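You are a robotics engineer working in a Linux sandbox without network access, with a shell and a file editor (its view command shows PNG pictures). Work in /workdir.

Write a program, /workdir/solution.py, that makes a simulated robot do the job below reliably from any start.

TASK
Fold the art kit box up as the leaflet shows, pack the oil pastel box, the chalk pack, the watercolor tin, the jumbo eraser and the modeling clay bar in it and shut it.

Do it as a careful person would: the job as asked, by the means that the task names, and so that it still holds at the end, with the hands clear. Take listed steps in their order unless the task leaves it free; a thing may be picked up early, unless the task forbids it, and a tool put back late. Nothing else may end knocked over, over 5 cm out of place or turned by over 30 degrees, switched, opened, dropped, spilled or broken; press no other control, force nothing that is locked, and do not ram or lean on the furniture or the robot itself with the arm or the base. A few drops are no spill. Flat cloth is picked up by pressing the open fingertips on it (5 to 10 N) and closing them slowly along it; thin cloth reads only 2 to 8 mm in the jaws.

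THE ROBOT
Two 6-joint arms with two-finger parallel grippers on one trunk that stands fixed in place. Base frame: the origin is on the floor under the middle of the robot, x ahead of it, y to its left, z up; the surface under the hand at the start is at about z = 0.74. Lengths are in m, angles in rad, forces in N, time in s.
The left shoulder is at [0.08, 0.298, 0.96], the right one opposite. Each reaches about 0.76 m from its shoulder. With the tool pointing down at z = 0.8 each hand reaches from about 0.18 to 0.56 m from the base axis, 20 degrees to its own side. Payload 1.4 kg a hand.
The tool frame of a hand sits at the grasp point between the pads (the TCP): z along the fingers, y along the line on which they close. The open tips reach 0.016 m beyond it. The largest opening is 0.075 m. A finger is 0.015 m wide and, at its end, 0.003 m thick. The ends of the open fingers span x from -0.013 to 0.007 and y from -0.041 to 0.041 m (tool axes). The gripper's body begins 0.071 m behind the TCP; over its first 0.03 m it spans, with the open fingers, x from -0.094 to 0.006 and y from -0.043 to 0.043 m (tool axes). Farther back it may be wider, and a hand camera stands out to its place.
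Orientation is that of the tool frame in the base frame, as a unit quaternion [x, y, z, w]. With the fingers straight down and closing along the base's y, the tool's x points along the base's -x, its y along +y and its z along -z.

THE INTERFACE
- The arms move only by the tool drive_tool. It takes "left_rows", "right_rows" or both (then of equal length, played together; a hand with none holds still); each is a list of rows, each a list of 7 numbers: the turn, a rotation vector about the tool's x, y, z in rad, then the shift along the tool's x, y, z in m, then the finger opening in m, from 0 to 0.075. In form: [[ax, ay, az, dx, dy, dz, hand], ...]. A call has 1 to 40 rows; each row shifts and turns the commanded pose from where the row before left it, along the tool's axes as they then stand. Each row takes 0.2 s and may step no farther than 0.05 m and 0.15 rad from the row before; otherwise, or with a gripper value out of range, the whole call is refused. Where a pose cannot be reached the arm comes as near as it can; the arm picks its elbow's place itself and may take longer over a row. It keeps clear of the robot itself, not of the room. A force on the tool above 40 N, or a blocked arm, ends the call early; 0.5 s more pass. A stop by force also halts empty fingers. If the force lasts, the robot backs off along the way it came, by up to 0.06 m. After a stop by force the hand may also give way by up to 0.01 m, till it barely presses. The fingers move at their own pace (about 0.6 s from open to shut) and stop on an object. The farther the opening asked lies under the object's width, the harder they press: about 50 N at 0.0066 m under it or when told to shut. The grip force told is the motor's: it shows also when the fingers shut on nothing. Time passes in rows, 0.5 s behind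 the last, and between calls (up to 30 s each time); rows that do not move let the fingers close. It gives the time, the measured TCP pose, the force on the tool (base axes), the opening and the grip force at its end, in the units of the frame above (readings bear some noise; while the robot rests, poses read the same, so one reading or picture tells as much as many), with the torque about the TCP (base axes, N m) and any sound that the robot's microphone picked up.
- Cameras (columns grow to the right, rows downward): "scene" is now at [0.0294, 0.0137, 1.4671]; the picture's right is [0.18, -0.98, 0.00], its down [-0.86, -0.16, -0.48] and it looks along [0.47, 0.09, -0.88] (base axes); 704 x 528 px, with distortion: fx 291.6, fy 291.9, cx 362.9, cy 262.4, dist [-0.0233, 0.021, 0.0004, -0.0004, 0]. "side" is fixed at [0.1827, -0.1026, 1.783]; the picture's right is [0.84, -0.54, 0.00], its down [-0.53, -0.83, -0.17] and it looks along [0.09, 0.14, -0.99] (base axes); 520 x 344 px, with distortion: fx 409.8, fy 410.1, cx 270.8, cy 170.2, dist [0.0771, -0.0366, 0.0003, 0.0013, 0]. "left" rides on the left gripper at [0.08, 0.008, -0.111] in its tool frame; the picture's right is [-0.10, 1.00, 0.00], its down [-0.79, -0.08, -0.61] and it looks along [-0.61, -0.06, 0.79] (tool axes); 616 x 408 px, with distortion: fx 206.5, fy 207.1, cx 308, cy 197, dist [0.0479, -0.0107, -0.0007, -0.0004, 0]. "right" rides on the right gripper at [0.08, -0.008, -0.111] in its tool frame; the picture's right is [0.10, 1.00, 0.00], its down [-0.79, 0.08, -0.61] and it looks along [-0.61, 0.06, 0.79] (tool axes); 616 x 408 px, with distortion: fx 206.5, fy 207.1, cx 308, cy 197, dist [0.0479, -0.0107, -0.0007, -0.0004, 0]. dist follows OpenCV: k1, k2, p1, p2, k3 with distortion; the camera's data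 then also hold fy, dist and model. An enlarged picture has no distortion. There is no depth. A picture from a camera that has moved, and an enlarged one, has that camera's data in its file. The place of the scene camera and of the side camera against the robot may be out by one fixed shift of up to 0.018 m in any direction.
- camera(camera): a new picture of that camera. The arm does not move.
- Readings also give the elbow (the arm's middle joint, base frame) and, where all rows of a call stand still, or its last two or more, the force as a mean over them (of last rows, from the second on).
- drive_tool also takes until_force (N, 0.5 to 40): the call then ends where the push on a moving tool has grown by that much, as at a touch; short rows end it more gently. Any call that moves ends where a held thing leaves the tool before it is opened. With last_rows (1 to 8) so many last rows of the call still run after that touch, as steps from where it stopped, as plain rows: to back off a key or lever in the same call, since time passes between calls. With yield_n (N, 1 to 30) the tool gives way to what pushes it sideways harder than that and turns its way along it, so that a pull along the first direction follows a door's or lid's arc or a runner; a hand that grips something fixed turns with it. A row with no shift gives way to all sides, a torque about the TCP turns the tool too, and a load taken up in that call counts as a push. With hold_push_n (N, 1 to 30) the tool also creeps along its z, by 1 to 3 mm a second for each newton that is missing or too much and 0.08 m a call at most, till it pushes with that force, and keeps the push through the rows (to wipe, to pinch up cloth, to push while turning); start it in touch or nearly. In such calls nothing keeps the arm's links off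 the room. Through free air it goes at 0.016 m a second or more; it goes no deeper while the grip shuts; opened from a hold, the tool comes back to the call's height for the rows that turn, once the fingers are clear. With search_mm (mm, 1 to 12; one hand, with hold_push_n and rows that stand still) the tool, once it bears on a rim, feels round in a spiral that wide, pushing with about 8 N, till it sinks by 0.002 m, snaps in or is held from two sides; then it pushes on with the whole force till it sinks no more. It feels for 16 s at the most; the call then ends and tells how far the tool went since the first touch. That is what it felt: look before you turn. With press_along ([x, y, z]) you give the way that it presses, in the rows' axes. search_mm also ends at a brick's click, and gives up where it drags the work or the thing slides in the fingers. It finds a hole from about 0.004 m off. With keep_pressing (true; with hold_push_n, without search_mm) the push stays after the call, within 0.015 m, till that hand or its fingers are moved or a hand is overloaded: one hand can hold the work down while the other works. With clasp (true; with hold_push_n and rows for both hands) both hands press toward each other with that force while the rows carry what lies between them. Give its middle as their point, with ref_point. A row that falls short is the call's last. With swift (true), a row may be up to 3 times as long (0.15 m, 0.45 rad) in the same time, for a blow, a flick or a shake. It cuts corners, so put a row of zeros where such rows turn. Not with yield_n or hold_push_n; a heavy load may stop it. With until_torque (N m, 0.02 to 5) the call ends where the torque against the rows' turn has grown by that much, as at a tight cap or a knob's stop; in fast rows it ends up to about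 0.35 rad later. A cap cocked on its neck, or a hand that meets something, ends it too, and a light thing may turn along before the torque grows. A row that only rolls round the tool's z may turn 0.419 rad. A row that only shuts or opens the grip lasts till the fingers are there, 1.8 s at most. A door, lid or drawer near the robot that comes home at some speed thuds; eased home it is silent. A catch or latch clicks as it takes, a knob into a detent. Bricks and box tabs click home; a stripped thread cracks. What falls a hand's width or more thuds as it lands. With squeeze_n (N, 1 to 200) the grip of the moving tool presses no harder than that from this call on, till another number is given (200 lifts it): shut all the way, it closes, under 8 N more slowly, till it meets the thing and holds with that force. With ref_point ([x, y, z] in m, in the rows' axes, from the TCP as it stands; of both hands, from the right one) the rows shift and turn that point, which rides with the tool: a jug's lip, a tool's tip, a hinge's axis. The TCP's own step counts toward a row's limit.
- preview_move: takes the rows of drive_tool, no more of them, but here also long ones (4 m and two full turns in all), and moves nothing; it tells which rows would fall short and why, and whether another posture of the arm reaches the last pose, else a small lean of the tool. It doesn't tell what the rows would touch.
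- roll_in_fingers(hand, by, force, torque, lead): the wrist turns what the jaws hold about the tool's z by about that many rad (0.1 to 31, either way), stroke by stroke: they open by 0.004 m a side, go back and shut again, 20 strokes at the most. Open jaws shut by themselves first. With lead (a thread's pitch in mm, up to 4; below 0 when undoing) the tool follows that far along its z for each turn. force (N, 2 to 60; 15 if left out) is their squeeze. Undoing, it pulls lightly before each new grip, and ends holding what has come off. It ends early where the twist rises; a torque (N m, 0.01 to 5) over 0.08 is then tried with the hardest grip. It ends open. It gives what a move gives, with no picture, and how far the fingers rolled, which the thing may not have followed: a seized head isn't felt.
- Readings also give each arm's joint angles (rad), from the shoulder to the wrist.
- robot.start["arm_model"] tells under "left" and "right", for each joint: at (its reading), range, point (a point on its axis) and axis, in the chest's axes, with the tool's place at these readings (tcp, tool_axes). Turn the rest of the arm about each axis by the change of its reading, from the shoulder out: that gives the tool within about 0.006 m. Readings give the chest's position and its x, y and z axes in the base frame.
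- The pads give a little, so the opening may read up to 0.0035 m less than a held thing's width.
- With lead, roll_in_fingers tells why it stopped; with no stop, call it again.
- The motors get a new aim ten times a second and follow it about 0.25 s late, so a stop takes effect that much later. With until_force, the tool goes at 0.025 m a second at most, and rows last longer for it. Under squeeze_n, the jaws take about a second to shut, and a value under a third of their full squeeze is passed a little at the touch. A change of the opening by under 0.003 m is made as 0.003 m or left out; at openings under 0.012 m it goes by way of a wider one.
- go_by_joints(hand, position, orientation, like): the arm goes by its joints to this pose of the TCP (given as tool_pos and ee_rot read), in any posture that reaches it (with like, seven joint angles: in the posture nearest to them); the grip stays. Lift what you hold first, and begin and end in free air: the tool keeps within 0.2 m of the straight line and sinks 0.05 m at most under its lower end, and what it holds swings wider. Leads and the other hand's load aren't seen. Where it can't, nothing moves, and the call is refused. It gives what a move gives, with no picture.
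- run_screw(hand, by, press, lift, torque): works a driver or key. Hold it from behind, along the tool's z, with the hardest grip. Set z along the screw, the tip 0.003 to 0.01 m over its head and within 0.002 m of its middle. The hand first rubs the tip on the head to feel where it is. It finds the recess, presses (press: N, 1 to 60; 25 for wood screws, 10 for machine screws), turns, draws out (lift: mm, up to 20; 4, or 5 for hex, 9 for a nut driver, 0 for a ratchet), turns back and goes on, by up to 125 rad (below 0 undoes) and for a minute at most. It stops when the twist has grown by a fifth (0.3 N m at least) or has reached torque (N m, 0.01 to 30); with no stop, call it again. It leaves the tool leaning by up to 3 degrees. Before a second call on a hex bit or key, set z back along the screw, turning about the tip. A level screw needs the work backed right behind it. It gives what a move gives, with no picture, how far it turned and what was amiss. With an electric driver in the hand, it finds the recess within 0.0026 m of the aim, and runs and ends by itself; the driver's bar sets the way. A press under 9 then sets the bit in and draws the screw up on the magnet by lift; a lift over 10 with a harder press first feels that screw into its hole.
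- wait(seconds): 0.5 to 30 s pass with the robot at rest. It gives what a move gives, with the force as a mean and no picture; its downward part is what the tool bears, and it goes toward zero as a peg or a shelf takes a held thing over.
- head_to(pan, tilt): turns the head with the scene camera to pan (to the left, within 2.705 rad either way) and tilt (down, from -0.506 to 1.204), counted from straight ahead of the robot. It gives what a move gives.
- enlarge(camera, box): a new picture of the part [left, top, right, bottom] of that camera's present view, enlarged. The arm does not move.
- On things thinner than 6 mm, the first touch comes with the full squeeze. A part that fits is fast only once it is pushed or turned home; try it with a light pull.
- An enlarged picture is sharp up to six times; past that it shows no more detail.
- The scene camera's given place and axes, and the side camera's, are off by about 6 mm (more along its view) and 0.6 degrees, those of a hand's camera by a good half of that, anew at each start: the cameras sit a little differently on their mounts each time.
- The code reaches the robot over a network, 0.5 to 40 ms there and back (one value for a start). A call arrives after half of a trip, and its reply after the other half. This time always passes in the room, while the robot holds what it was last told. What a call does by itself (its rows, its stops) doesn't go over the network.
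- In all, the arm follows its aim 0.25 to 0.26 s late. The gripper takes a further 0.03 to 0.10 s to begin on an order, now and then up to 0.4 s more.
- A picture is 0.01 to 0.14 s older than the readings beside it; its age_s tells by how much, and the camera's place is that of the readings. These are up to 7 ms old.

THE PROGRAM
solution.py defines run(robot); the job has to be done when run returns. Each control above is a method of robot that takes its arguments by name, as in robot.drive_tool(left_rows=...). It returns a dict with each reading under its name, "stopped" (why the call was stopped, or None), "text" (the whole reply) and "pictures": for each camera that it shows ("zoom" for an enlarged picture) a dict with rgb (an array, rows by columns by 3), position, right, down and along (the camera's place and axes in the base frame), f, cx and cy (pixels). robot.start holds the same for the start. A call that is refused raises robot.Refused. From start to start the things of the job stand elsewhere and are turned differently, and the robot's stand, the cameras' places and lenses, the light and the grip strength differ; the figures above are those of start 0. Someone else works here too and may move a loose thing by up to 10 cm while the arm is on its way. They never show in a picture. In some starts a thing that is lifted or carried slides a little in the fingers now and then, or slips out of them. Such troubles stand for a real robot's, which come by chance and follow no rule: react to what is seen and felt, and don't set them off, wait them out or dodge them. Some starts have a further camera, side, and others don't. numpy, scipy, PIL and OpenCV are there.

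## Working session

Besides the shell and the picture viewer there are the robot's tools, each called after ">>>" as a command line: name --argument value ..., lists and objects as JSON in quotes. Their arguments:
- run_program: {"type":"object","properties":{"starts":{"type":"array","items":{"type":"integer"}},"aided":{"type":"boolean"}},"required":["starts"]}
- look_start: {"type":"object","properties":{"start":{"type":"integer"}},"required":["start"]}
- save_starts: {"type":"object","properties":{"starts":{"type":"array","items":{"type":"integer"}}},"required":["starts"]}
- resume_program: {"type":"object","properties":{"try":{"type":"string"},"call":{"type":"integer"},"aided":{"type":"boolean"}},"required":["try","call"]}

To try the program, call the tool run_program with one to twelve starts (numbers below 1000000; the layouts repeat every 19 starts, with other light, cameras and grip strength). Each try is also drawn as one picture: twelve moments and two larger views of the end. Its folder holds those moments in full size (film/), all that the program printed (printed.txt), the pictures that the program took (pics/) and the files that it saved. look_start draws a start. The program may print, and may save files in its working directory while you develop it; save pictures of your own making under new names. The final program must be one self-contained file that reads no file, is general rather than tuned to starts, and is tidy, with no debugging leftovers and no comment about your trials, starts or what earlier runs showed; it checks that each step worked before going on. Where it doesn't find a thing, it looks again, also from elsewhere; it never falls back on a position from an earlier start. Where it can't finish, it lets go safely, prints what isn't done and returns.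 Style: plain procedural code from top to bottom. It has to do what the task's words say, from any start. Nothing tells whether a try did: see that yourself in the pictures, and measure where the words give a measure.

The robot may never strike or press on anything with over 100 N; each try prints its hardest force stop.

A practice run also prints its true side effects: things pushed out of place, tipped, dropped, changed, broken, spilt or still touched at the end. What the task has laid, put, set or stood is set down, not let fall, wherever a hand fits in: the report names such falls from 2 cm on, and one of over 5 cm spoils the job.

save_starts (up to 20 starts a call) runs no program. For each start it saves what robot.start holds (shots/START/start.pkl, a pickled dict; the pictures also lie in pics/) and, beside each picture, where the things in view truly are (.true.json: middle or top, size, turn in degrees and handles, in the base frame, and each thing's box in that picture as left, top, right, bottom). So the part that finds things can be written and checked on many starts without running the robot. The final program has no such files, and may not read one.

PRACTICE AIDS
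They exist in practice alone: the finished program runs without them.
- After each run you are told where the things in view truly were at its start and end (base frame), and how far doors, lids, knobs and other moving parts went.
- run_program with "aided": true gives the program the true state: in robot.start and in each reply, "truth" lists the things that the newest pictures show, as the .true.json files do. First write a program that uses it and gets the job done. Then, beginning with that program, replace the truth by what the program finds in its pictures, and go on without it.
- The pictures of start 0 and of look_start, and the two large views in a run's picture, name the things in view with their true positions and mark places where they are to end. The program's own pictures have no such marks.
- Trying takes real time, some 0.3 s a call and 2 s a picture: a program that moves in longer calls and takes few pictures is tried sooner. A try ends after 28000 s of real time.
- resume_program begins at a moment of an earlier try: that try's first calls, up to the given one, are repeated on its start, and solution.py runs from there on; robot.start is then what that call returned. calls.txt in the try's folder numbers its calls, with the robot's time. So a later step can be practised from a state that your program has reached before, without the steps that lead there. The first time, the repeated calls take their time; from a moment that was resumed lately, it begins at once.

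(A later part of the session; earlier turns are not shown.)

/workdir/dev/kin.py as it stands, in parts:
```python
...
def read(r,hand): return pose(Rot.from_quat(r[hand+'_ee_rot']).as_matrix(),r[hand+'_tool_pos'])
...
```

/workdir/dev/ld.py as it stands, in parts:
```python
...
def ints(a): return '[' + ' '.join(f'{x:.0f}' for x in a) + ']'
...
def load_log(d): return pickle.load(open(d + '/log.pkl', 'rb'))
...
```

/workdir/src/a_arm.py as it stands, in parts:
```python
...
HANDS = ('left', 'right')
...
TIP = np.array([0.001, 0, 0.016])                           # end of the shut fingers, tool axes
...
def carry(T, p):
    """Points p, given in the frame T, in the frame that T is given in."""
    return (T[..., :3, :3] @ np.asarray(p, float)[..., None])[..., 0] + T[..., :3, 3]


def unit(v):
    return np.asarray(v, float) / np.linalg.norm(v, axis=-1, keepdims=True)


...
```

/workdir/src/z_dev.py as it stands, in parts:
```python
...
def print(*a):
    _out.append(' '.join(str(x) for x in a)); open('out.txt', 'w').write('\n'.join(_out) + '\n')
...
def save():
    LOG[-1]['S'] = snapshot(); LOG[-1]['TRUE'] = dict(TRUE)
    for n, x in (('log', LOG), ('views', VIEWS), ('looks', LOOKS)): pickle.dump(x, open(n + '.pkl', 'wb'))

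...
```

```bash
cd /workdir; for n in 13 14 15 18 10 4; do echo "#### $n"; grep -A4 "draw in" runs/105_start$n/out.txt | cut -c1-260 | grep -v "^--" | grep -v "^look" | head -24; done
```

```text
#### 13
== 478.9 draw in chalk pack
176 leave |l [-27 323 39] e[-2 -1 -1] F[0 0 0] w0 |box [13 -3 1] -11 0 
found 181 {'pastel': '[581 170]err [-4 -0] 1', 'chalk': '[505 192]err [-3 -1] 0'} missing set()
found 182 {'jumbo': '[367 -68]err [1 -2] 0', 'clay': '[413 -185]err [-2 2] -1', 'watercolor': '[452 -91]err [-4 -0] 1'} missing set()
== 490.1 draw in chalk pack
184 leave |l [-28 327 38] e[-1 1 -2] F[-0 -0 1] w0 |box [13 -3 1] -11 0 
found 189 {'pastel': '[580 170]err [-4 -0] 1', 'chalk': '[476 199]err [0 -0] 4'} missing set()
found 190 {'jumbo': '[367 -67]err [1 -1] -1', 'clay': '[413 -185]err [-2 2] 0', 'watercolor': '[452 -91]err [-4 -0] 1'} missing set()
== 504.1 draw in chalk pack
192 leave |l [-56 323 40] e[-0 0 -0] F[0 -0 -1] w0 |box [13 -3 1] -11 0 
found 197 {'pastel': '[580 170]err [-4 -0] 1', 'chalk': '[441 202]err [-3 -2] 0'} missing set()
found 198 {'jumbo': '[367 -68]err [0 -1] -1', 'clay': '[413 -185]err [-2 2] 0', 'watercolor': '[452 -91]err [-4 0] 1'} missing set()
== 520.0 draw in chalk pack
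200 leave |l [-92 324 41] e[-0 0 1] F[1 0 -1] w0 |box [13 -3 1] -11 0 
found 205 {'pastel': '[580 170]err [-4 -0] 1', 'chalk': '[389 213]err [-3 -3] 0'} missing set()
found 206 {'jumbo': '[366 -67]err [-1 -0] 0', 'clay': '[413 -185]err [-2 2] 0', 'watercolor': '[452 -91]err [-4 0] 1'} missing set()
== 534.7 draw in chalk pack
208 leave |l [-33 327 37] e[-8 0 -3] F[1 0 1] w0 |box [13 -3 1] -11 0 
found 213 {'pastel': '[580 170]err [-4 -0] 1', 'chalk': '[425 207]err [-3 -2] 0'} missing set()
found 214 {'jumbo': '[366 -67]err [-1 -1] 0', 'clay': '[413 -185]err [-2 2] 0', 'watercolor': '[452 -91]err [-4 0] 1'} missing set()
== 548.1 draw in chalk pack
216 leave |l [-107 326 40] e[1 -0 -0] F[0 0 -0] w0 |box [13 -3 1] -11 0 
found 221 {'pastel': '[580 170]err [-4 -0] 1', 'chalk': '[425 207]err [-3 -2] 0'} missing set()
found 222 {'jumbo': '[366 -67]err [-0 -1] 0', 'clay': '[413 -185]err [-2 2] 0', 'watercolor': '[452 -91]err [-4 -0] 1'} missing set()
#### 14
== 343.4 draw in oil pastel box
137 leave |l [19 329 37] e[-1 2 0] F[-0 -0 1] w0 |box [5 11 1] -10 0 
found 142 {'pastel': '[550 233]err [11 -8] -1'} missing set()
found 143 {'watercolor': '[438 -59]err [-2 -2] -2', 'chalk': '[431 -108]err [-3 -1] -2', 'clay': '[409 -150]err [-4 1] -2', 'jumbo': '[353 -34]err [1 2] -3'} missing set()
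#### 15
== 552.0 draw in watercolor tin
228 leave |l [-79 315 32] e[-1 -1 -3] F[0 1 2] w0 |box [-4 -10 1] -13 0 
found 233 {'chalk': '[538 140]err [-7 2] 1', 'pastel': '[616 130]err [-7 3] 0', 'watercolor': '[461 125]err [-7 -1] -3'} missing set()
found 234 {'clay': '[420 -266]err [0 1] 2', 'jumbo': '[367 -144]err [-2 -1] 2'} missing set()
== 564.3 draw in watercolor tin
236 leave |l [-81 316 33] e[0 -1 -3] F[0 0 1] w0 |box [-4 -10 1] -13 0 
found 241 {'chalk': '[538 140]err [-6 2] 1', 'pastel': '[615 129]err [-7 2] 1', 'watercolor': '[461 124]err [-7 -2] -2'} missing set()
found 242 {'clay': '[420 -266]err [0 1] 2', 'jumbo': '[367 -144]err [-2 -1] 2'} missing set()
#### 18
== 372.7 draw in modeling clay bar
147 leave |l [-7 323 40] e[-2 -1 -1] F[0 0 -0] w0 |box [10 5 1] -9 0 
found 154 {'pastel': '[661 246]err [4 -4] -2', 'clay': '[510 375]err [80 155] 55'} missing set()
found 155 {'watercolor': '[440 -70]err [-2 -0] 0', 'jumbo': '[351 -49]err [2 -0] 0', 'chalk': '[431 -121]err [-2 0] 0'} missing set()
== 388.9 draw in modeling clay bar
157 leave |box [9 5 1] -9 0 
found 162 {'clay': '[431 217]err [1 -3] 1', 'pastel': '[661 246]err [4 -4] -2'} missing set()
found 163 {'watercolor': '[439 -70]err [-3 0] -1', 'jumbo': '[351 -49]err [2 -0] 0', 'chalk': '[431 -121]err [-2 0] 0'} missing set()
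== 402.6 draw in modeling clay bar
165 leave |l [-81 296 41] e[-0 -1 0] F[0 -0 -1] w0 |box [9 5 1] -9 0 
found 174 {'pastel': '[660 246]err [3 -4] -2', 'clay': '[393 208]err [5 -1] -2'} missing set()
found 175 {'watercolor': '[439 -70]err [-3 0] 0', 'jumbo': '[351 -49]err [3 -0] 0', 'chalk': '[431 -121]err [-2 1] -1'} missing set()
== 425.0 draw in modeling clay bar
177 leave |l [-4 319 40] e[-2 -2 -1] F[0 0 -0] w0 |box [10 5 1] -9 0 
found 182 {'clay': '[436 212]err [1 -2] -1', 'pastel': '[661 246]err [4 -4] -2'} missing set()
found 183 {'watercolor': '[440 -70]err [-2 0] 0', 'jumbo': '[351 -49]err [2 -0] 0', 'chalk': '[431 -121]err [-2 1] -1'} missing set()
== 439.8 draw in modeling clay bar
185 leave |l [-75 294 42] e[1 -1 1] F[1 -0 -1] w0 |box [10 5 1] -9 0 
found 192 {'pastel': '[661 246]err [4 -4] -2', 'clay': '[511 376]err [77 162] 53'} missing set()
found 193 {'watercolor': '[439 -70]err [-3 0] -1', 'jumbo': '[351 -49]err [2 -0] 0', 'chalk': '[431 -121]err [-2 1] -1'} missing set()
== 463.7 draw in modeling clay bar
195 leave |box [9 5 1] -9 0 
found 200 {'clay': '[435 212]err [1 -2] 0', 'pastel': '[661 246]err [4 -4] -2'} missing set()
found 201 {'watercolor': '[439 -70]err [-3 0] -1', 'jumbo': '[351 -49]err [2 -0] 0', 'chalk': '[431 -121]err [-2 1] -1'} missing set()
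#### 10
== 399.8 draw in jumbo eraser
148 leave |l [45 310 37] e[-2 3 -2] F[-0 0 2] w0 |box [-1 -11 1] -352 0 
found 153 {'clay': '[502 110]err [-13 0] -2', 'jumbo': '[445 95]err [-12 -2] 1', 'pastel': '[233 99]err [-9 -8] 1'} missing set()
found 154 {'watercolor': '[410 -176]err [-5 -0] 1', 'chalk': '[422 -226]err [-3 2] 4'} missing set()
== 413.6 draw in jumbo eraser
156 leave |l [46 312 38] e[-1 4 -1] F[-1 0 1] w0 |box [-1 -11 1] -352 0 
found 161 {'clay': '[502 110]err [-13 0] -2', 'jumbo': '[445 95]err [-12 -2] 1', 'pastel': '[233 99]err [-9 -8] 1'} missing set()
found 162 {'watercolor': '[410 -175]err [-5 1] 1', 'chalk': '[422 -226]err [-3 2] 4'} missing set()
== 436.0 draw in jumbo eraser
166 leave |l [43 310 38] e[-4 2 -0] F[-0 0 1] w0 |box [-1 -11 1] -352 0 
found 171 {'clay': '[502 110]err [-13 0] -2', 'jumbo': '[425 96]err [-10 -2] 2', 'pastel': '[233 99]err [-9 -8] 1'} missing set()
found 172 {'watercolor': '[410 -176]err [-5 -0] 1', 'chalk': '[422 -226]err [-3 2] 3'} missing set()
== 523.9 draw in modeling clay bar
199 leave |l [104 316 39] e[-1 4 -2] F[-1 0 2] w0 |box [-0 -10 1] -352 0 
found 204 {'clay': '[501 110]err [-12 1] -2'} missing set()
found 205 {'watercolor': '[411 -174]err [-4 1] 2', 'chalk': '[423 -225]err [-1 2] 5', 'pastel': '[333 -253]err [1 -0] 2', 'jumbo': '[328 -182]err [1 -2] 3'} missing set()
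== 536.7 draw in modeling clay bar
207 leave |l [101 317 40] e[-2 5 -0] F[-0 -1 1] w0 |box [-0 -10 1] -352 0 
found 212 {'clay': '[499 110]err [-13 0] -2'} missing set()
found 213 {'watercolor': '[411 -174]err [-5 1] 2', 'chalk': '[423 -225]err [-2 2] 5', 'pastel': '[333 -253]err [1 -0] 2', 'jumbo': '[328 -182]err [1 -2] -1'} missing set()
== 550.2 draw in modeling clay bar
215 leave |l [98 317 40] e[-3 5 -1] F[-0 -0 2] w0 |box [-1 -11 1] -352 0 
found 220 {'clay': '[498 110]err [-13 1] -1'} missing set()
found 221 {'watercolor': '[411 -174]err [-4 1] 2', 'chalk': '[423 -225]err [-2 2] 5', 'pastel': '[333 -253]err [1 -0] 2', 'jumbo': '[328 -182]err [1 -2] -1'} missing set()
#### 4
== 369.8 draw in modeling clay bar
143 leave |l [-52 324 42] e[-2 -3 -0] F[0 1 1] w0 |box [4 3 1] -8 0 
found 150 {'clay': '[432 175]err [1 -2] 0', 'pastel': '[185 150]err [1 1] -2'} missing set()
found 151 {'jumbo': '[347 -108]err [-2 1] 0', 'chalk': '[431 -184]err [-3 1] 0', 'watercolor': '[433 -129]err [-4 1] -1'} missing set()
== 387.6 draw in modeling clay bar
153 leave |l [-73 317 41] e[-2 -5 -1] F[0 1 0] w0 |box [4 3 1] -8 0 
found 160 {'clay': '[407 171]err [1 -2] -1', 'pastel': '[185 150]err [2 2] -2'} missing set()
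found 161 {'jumbo': '[347 -108]err [-2 1] -3', 'chalk': '[431 -184]err [-3 1] 0', 'watercolor': '[433 -129]err [-4 1] -1'} missing set()
== 405.7 draw in modeling clay bar
163 leave |l [-99 312 41] e[-3 -3 -1] F[0 1 -0] w0 |box [4 3 1] -8 0 
found 170 {'clay': '[407 171]err [0 -1] -1', 'pastel': '[184 150]err [0 2] -2'} missing set()
found 171 {'jumbo': '[347 -108]err [-2 2] 0', 'chalk': '[431 -184]err [-3 1] 0', 'watercolor': '[433 -129]err [-4 1] -1'} missing set()
== 427.1 draw in modeling clay bar
173 leave |l [-98 310 40] e[-2 -5 -1] F[1 1 -0] w0 |box [4 3 1] -8 0 
found 180 {'clay': '[407 171]err [0 -2] -1', 'pastel': '[184 150]err [0 2] -2'} missing set()
found 181 {'jumbo': '[347 -108]err [-2 2] -1', 'chalk': '[431 -184]err [-3 1] 0', 'watercolor': '[433 -129]err [-4 1] -1'} missing set()
== 445.9 draw in modeling clay bar
183 leave |l [-97 311 41] e[-1 -4 -1] F[0 1 1] w0 |box [4 3 1] -8 0 
found 190 {'clay': '[384 169]err [2 -0] 1', 'pastel': '[184 150]err [1 2] -2'} missing set()
found 191 {'jumbo': '[347 -108]err [-2 1] -3', 'chalk': '[431 -184]err [-3 1] 0', 'watercolor': '[433 -129]err [-4 1] -1'} missing set()
== 471.7 draw in modeling clay bar
195 leave |l [14 372 41] e[-1 -3 -1] F[-1 0 1] w0 |box [4 3 1] -8 0 
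found 202 {'clay': '[384 168]err [2 -1] -1', 'pastel': '[184 150]err [2 3] -2'} missing set()
found 203 {'jumbo': '[348 -108]err [-1 2] -1', 'chalk': '[431 -184]err [-3 1] -1', 'watercolor': '[433 -129]err [-4 1] -1'} missing set()
```

```bash
cd /workdir; cat > dev/drags.py <<'E'
exec(open('/workdir/dev/ld.py').read())
import re
for d in sorted(glob.glob('/workdir/runs/105_*')):
    L = load_log(d); txt = open(d + '/out.txt').read()
    for m in re.finditer(r'draw in ([a-z ]+)\n(\d+) leave', txt):
        name, k = m[1], int(m[2])
        def truth(rng):
            for i in rng:
                for t in L[i]['r'].get('truth') or []:
                    if t['name'] == name: return t
        a, b = truth(range(k - 1, 0, -1)), truth(range(k + 1, len(L)))
        if not b: continue
        ks = [i for i in range(k, k - 4, -1) if L[i]['name'] == 'drive_tool']
        pre = next(L[i] for i in range(k - 1, 0, -1) if 'S' in L[i] and len([x for x in L[i + 1]['kw'] if x.endswith('rows')]) == 1 and np.min([L[i]['S']['aim'][h]['T'][2, 3] for h in HANDS]) < 0.82 and i == k - 1 or i == k - 1)
        Sx = L[k - 1]['S']; h = min(HANDS, key=lambda h: Sx['aim'][h]['T'][2, 3]); T = Sx['aim'][h]['T']; tip = carry(T, TIP)
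        E = L[k]['S']['aim'][h]['T']; sh = (carry(E, TIP) - tip)[:2]; w = unit(sh); W = np.array([[*w, 0], [-w[1], w[0], 0], [0, 0, 1]])
        g = Sx['gauge'] if 'gauge' in Sx else np.eye(4)
        c = carry(g, a['centre'])
        print(d[-7:], name.split()[-2][:4], h[0], 'spot', ints(1000 * W @ (tip - c)), 'asked', round(1000 * np.linalg.norm(sh)), 'moved', ints(1000 * W @ (np.array(b['centre']) - a['centre'])), 'z', (W @ T[:3, 2]).round(2), 'x', (W @ T[:3, 0]).round(2), 'y', (W @ T[:3, 1]).round(2))
E
python3 dev/drags.py
```

```text
_start0 clay l spot [3 -0 25] asked 60 moved [0 0 0] z [-0.13  0.24 -0.96] x [-0.61  0.74  0.27] y [0.78 0.62 0.05]
_start0 clay l spot [3 -1 25] asked 60 moved [0 1 0] z [-0.13  0.24 -0.96] x [-0.6   0.75  0.27] y [0.79 0.61 0.05]
_start0 clay l spot [3 -1 25] asked 60 moved [1 -0 0] z [-0.41  0.01 -0.91] x [ 0.31  0.94 -0.13] y [ 0.86 -0.34 -0.39]
_start0 clay l spot [0 -3 25] asked 60 moved [31 1 0] z [-0.19  0.36 -0.91] x [-0.43 -0.87 -0.25] y [-0.88  0.35  0.32]
start10 jumb l spot [4 2 24] asked 60 moved [0 0 0] z [-0.06  0.4  -0.91] x [ 0.64 -0.68 -0.34] y [-0.76 -0.61 -0.22]
start10 jumb l spot [4 2 24] asked 60 moved [0 0 0] z [-0.07  0.4  -0.91] x [ 0.66 -0.67 -0.34] y [-0.75 -0.62 -0.22]
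start10 jumb l spot [4 2 24] asked 60 moved [22 -1 4] z [-0.09  0.11 -0.99] x [ 0.33 -0.94 -0.13] y [-0.94 -0.34  0.05]
start10 clay l spot [4 2 25] asked 60 moved [2 -0 0] z [-0.08  0.52 -0.85] x [ 0.66 -0.61 -0.44] y [-0.75 -0.6  -0.3 ]
start10 clay l spot [3 2 25] asked 60 moved [1 -0 0] z [-0.08  0.52 -0.85] x [ 0.66 -0.61 -0.44] y [-0.75 -0.59 -0.3 ]
start10 clay l spot [4 2 25] asked 60 moved [1 -0 0] z [-0.04  0.27 -0.96] x [0.99 0.15 0.  ] y [ 0.14 -0.95 -0.28]
start10 clay l spot [4 2 25] asked 60 moved [0 0 0] z [-0.06  0.4  -0.91] x [ 0.87 -0.43 -0.25] y [-0.49 -0.81 -0.32]
start13 chal l spot [-2 1 24] asked 60 moved [1 0 0] z [-0.24  0.14 -0.96] x [ 0.97  0.01 -0.24] y [-0.02 -0.99 -0.14]
start13 chal l spot [-2 1 24] asked 60 moved [33 -0 12] z [-0.24  0.14 -0.96] x [ 0.97  0.03 -0.24] y [-0.01 -0.99 -0.14]
start13 chal l spot [-5 -1 12] asked 60 moved [32 -2 -12] z [-0.08 -0.11 -0.99] x [ 0.81  0.57 -0.13] y [ 0.58 -0.81  0.05]
start13 chal l spot [-3 1 24] asked 60 moved [53 -3 0] z [-0.41  0.   -0.91] x [ 0.14 -0.99 -0.06] y [-0.9  -0.15  0.4 ]
start13 chal l spot [3 -1 24] asked 60 moved [37 -1 0] z [ 0.14 -0.   -0.99] x [-0.93  0.35 -0.13] y [0.35 0.94 0.05]
start13 chal l spot [-3 1 24] asked 60 moved [0 0 0] z [-0.14 -0.24 -0.96] x [ 0.99 -0.04 -0.13] y [-0.01 -0.97  0.24]
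start13 chal r spot [-3 1 26] asked 60 moved [35 2 0] z [-0.27 -0.46 -0.85] x [ 0.79 -0.61  0.08] y [-0.55 -0.65  0.52]
start14 past l spot [1 0 21] asked 140 moved [78 -2 0] z [-0.39  0.11 -0.91] x [ 0.72 -0.59 -0.38] y [-0.58 -0.8   0.15]
start15 wate l spot [1 2 21] asked 60 moved [4 0 0] z [ 0.09  0.4  -0.91] x [ 0.87 -0.48 -0.13] y [-0.49 -0.78 -0.39]
start15 wate l spot [-0 2 21] asked 60 moved [0 0 0] z [ 0.08  0.4  -0.91] x [ 0.88 -0.47 -0.13] y [-0.48 -0.79 -0.39]
start16 clay l spot [0 -2 25] asked 60 moved [1 -1 0] z [-0.26 -0.1  -0.96] x [-0.95 -0.17  0.27] y [-0.19  0.98 -0.05]
start16 clay l spot [-1 -1 25] asked 60 moved [0 0 0] z [-0.26 -0.09 -0.96] x [-0.95 -0.13  0.27] y [-0.15  0.99 -0.05]
start18 clay l spot [3 -1 25] asked 60 moved [44 2 0] z [ 0.1   0.1  -0.99] x [-0.96  0.28 -0.07] y [0.27 0.96 0.12]
start18 clay l spot [-174 5 25] asked 60 moved [0 0 0] z [ 0. -0. -1.] x [-0.08 -1.   -0.  ] y [-1.    0.08  0.  ]
start18 clay l spot [1 2 25] asked 60 moved [43 3 0] z [ 0.14  0.02 -0.99] x [ 0.99 -0.02  0.14] y [-0.01 -1.   -0.02]
start18 clay l spot [3 -1 25] asked 60 moved [47 -1 0] z [-0.09  0.4  -0.91] x [-0.76 -0.62 -0.19] y [-0.64  0.68  0.36]
start18 clay l spot [1 1 25] asked 60 moved [1 -0 0] z [-0.27 -0.05 -0.96] x [ 0.13  0.99 -0.09] y [ 0.95 -0.15 -0.26]
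start18 clay l spot [-179 -7 25] asked 60 moved [0 0 0] z [-0.26 -0.08 -0.96] x [ 0.81 -0.57 -0.17] y [-0.53 -0.82  0.21]
start18 clay l spot [1 1 25] asked 60 moved [40 1 0] z [ 0.26 -0.09 -0.96] x [0.74 0.66 0.13] y [ 0.63 -0.74  0.24]
start18 clay l spot [5 -2 25] asked 60 moved [24 -0 4] z [ 0.09 -0.52 -0.85] x [-0.95  0.21 -0.23] y [ 0.3   0.83 -0.48]
start18 clay l spot [-1 1 21] asked 60 moved [22 1 -4] z [-0.52 -0.1  -0.85] x [-0.06 -0.99  0.16] y [-0.85  0.13  0.51]
start18 clay l spot [-201 26 25] asked 60 moved [0 0 0] z [ 0.19  0.2  -0.96] x [0.98 0.05 0.21] y [ 0.09 -0.98 -0.18]
start18 clay l spot [-1 -1 25] asked 60 moved [0 0 0] z [-0.12 -0.39 -0.91] x [-0.46 -0.8   0.4 ] y [-0.88  0.47 -0.08]
_start3 clay l spot [1 3 25] asked 66 moved [27 0 4] z [-0.4   0.06 -0.91] x [ 0.67  0.7  -0.25] y [ 0.63 -0.71 -0.32]
_start3 clay l spot [-3 3 21] asked 60 moved [24 -0 -4] z [-0.4   0.07 -0.91] x [ 0.68  0.69 -0.25] y [ 0.61 -0.72 -0.32]
_start3 clay l spot [-0 3 25] asked 60 moved [25 -1 4] z [-0.27  0.05 -0.96] x [ 0.47  0.88 -0.09] y [ 0.84 -0.47 -0.26]
_start3 clay l spot [-4 3 21] asked 60 moved [24 -0 -4] z [-0.4   0.06 -0.91] x [ 0.67  0.7  -0.25] y [ 0.63 -0.71 -0.32]
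_start3 clay l spot [0 3 25] asked 60 moved [25 -0 4] z [-0.19  0.49 -0.85] x [ 0.94 -0.16 -0.31] y [-0.29 -0.86 -0.43]
_start4 clay l spot [2 3 26] asked 60 moved [24 -0 4] z [-0.09 -0.26 -0.96] x [ 0.93  0.33 -0.17] y [ 0.37 -0.91  0.21]
_start4 clay l spot [-0 3 22] asked 60 moved [24 -1 -4] z [-0.08 -0.26 -0.96] x [ 0.92  0.35 -0.17] y [ 0.38 -0.9   0.21]
_start4 clay l spot [1 3 26] asked 60 moved [0 1 0] z [ 0.19 -0.2  -0.96] x [-0.46 -0.88  0.09] y [-0.87  0.42 -0.26]
_start4 clay l spot [1 2 26] asked 60 moved [-0 -1 0] z [-0.15 -0.51 -0.85] x [ 0.92  0.25 -0.31] y [ 0.37 -0.82  0.43]
_start4 clay l spot [1 3 26] asked 60 moved [24 1 4] z [-0.04 -0.13 -0.99] x [ 0.91  0.4  -0.09] y [ 0.4  -0.91  0.11]
_start4 clay l spot [-127 60 22] asked 60 moved [0 0 0] z [-0.15  0.51 -0.85] x [ 0.23 -0.82 -0.53] y [-0.96 -0.28  0.  ]
_start4 clay l spot [-99 113 22] asked 60 moved [0 0 0] z [-0.15  0.23 -0.96] x [ 0.96  0.26 -0.09] y [ 0.23 -0.94 -0.26]
_start4 clay l spot [68 52 22] asked 60 moved [0 0 0] z [ 0.27 -0.03 -0.96] x [-0.86  0.45 -0.26] y [0.44 0.89 0.1 ]
_start4 clay l spot [68 39 22] asked 60 moved [0 0 0] z [-0.06  0.13 -0.99] x [-0.81 -0.58 -0.02] y [-0.58  0.8   0.14]
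_start6 clay l spot [0 -4 25] asked 104 moved [1 0 0] z [-0.21 -0.18 -0.96] x [-0.72 -0.63  0.28] y [-0.66  0.75  0.  ]
_start6 clay l spot [-0 -4 25] asked 102 moved [0 0 0] z [-0.21 -0.18 -0.96] x [-0.73 -0.62  0.28] y [-0.65  0.76 -0.  ]
_start6 clay l spot [1 -4 25] asked 101 moved [11 0 0] z [-0.27 -0.05 -0.96] x [-0.71 -0.66  0.24] y [-0.65  0.74  0.14]
_start6 clay l spot [1 -3 25] asked 87 moved [79 -1 0] z [-0.5   0.16 -0.85] x [-0.62  0.61  0.49] y [ 0.6   0.77 -0.21]
_start7 clay l spot [2 -2 26] asked 61 moved [30 -1 0] z [-0.27 -0.3  -0.91] x [-0.06  0.95 -0.3 ] y [ 0.96 -0.03 -0.28]
_start7 clay l spot [-0 -1 26] asked 60 moved [28 -1 0] z [-0.27 -0.3  -0.91] x [-0.06  0.95 -0.3 ] y [ 0.96 -0.03 -0.28]
_start7 clay l spot [1 -2 26] asked 60 moved [2 -0 0] z [-0.39 -0.13 -0.91] x [-0.31  0.95 -0.  ] y [ 0.87  0.29 -0.41]
_start7 clay l spot [1 -2 26] asked 60 moved [33 -1 0] z [-0.1  -0.4  -0.91] x [-0.85  0.5  -0.13] y [ 0.51  0.77 -0.39]
_start7 clay l spot [-0 -2 26] asked 60 moved [6 -0 0] z [-0.1   0.09 -0.99] x [-0.06 -0.99 -0.09] y [-0.99  0.05  0.11]
_start7 clay l spot [1 -2 26] asked 60 moved [32 -1 0] z [-0.13 -0.51 -0.85] x [-0.68  0.67 -0.31] y [ 0.73  0.53 -0.43]
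_start7 clay l spot [-0 -2 26] asked 60 moved [27 5 0] z [ 0.15  0.62 -0.77] x [-0.39 -0.67 -0.63] y [-0.91  0.4   0.14]
_start7 clay l spot [-0 -1 26] asked 60 moved [24 0 4] z [ 0.09 -0.4  -0.91] x [-0.93 -0.37  0.06] y [-0.36  0.84 -0.4 ]
_start7 clay l spot [-2 1 22] asked 60 moved [24 -0 -4] z [-0.09  0.1  -0.99] x [0.74 0.67 0.  ] y [ 0.67 -0.73 -0.14]
_start7 clay l spot [1 -2 26] asked 60 moved [10 -1 0] z [ 0.27  0.06 -0.96] x [-0.68 -0.69 -0.24] y [-0.68  0.72 -0.14]
```

```bash
cd /workdir; ls shots/4/pics; python3 - <<'E'
from PIL import Image
import glob
fs=sorted(glob.glob('shots/4/pics/*.png'))
ims=[Image.open(f).convert('RGB') for f in fs]
W=sum(i.width for i in ims[:2]); 
out=Image.new('RGB',(1400,1000))
x=0;y=0
for i in ims:
    if x+i.width>1400: x=0;y+=530
    out.paste(i,(x,y)); x+=i.width
out.save('/tmp/v.png')
E
ls runs/105_start4 runs/105_start4/film | head -40
```

```text
000_left.json
000_left.png
000_left.true.json
000_right.json
000_right.png
000_right.true.json
000_scene.json
000_scene.png
000_scene.true.json
000_side.json
000_side.png
000_side.true.json
runs/105_start4:
calls.txt
film
film.png
log.pkl
looks.pkl
out.txt
pics
printed.txt
solution.py
views.pkl

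runs/105_start4/film:
00_0s.png
01_22s.png
02_46s.png
03_74s.png
04_109s.png
05_142s.png
06_185s.png
07_242s.png
08_312s.png
09_388s.png
10_485s.png
11_584s.png
```

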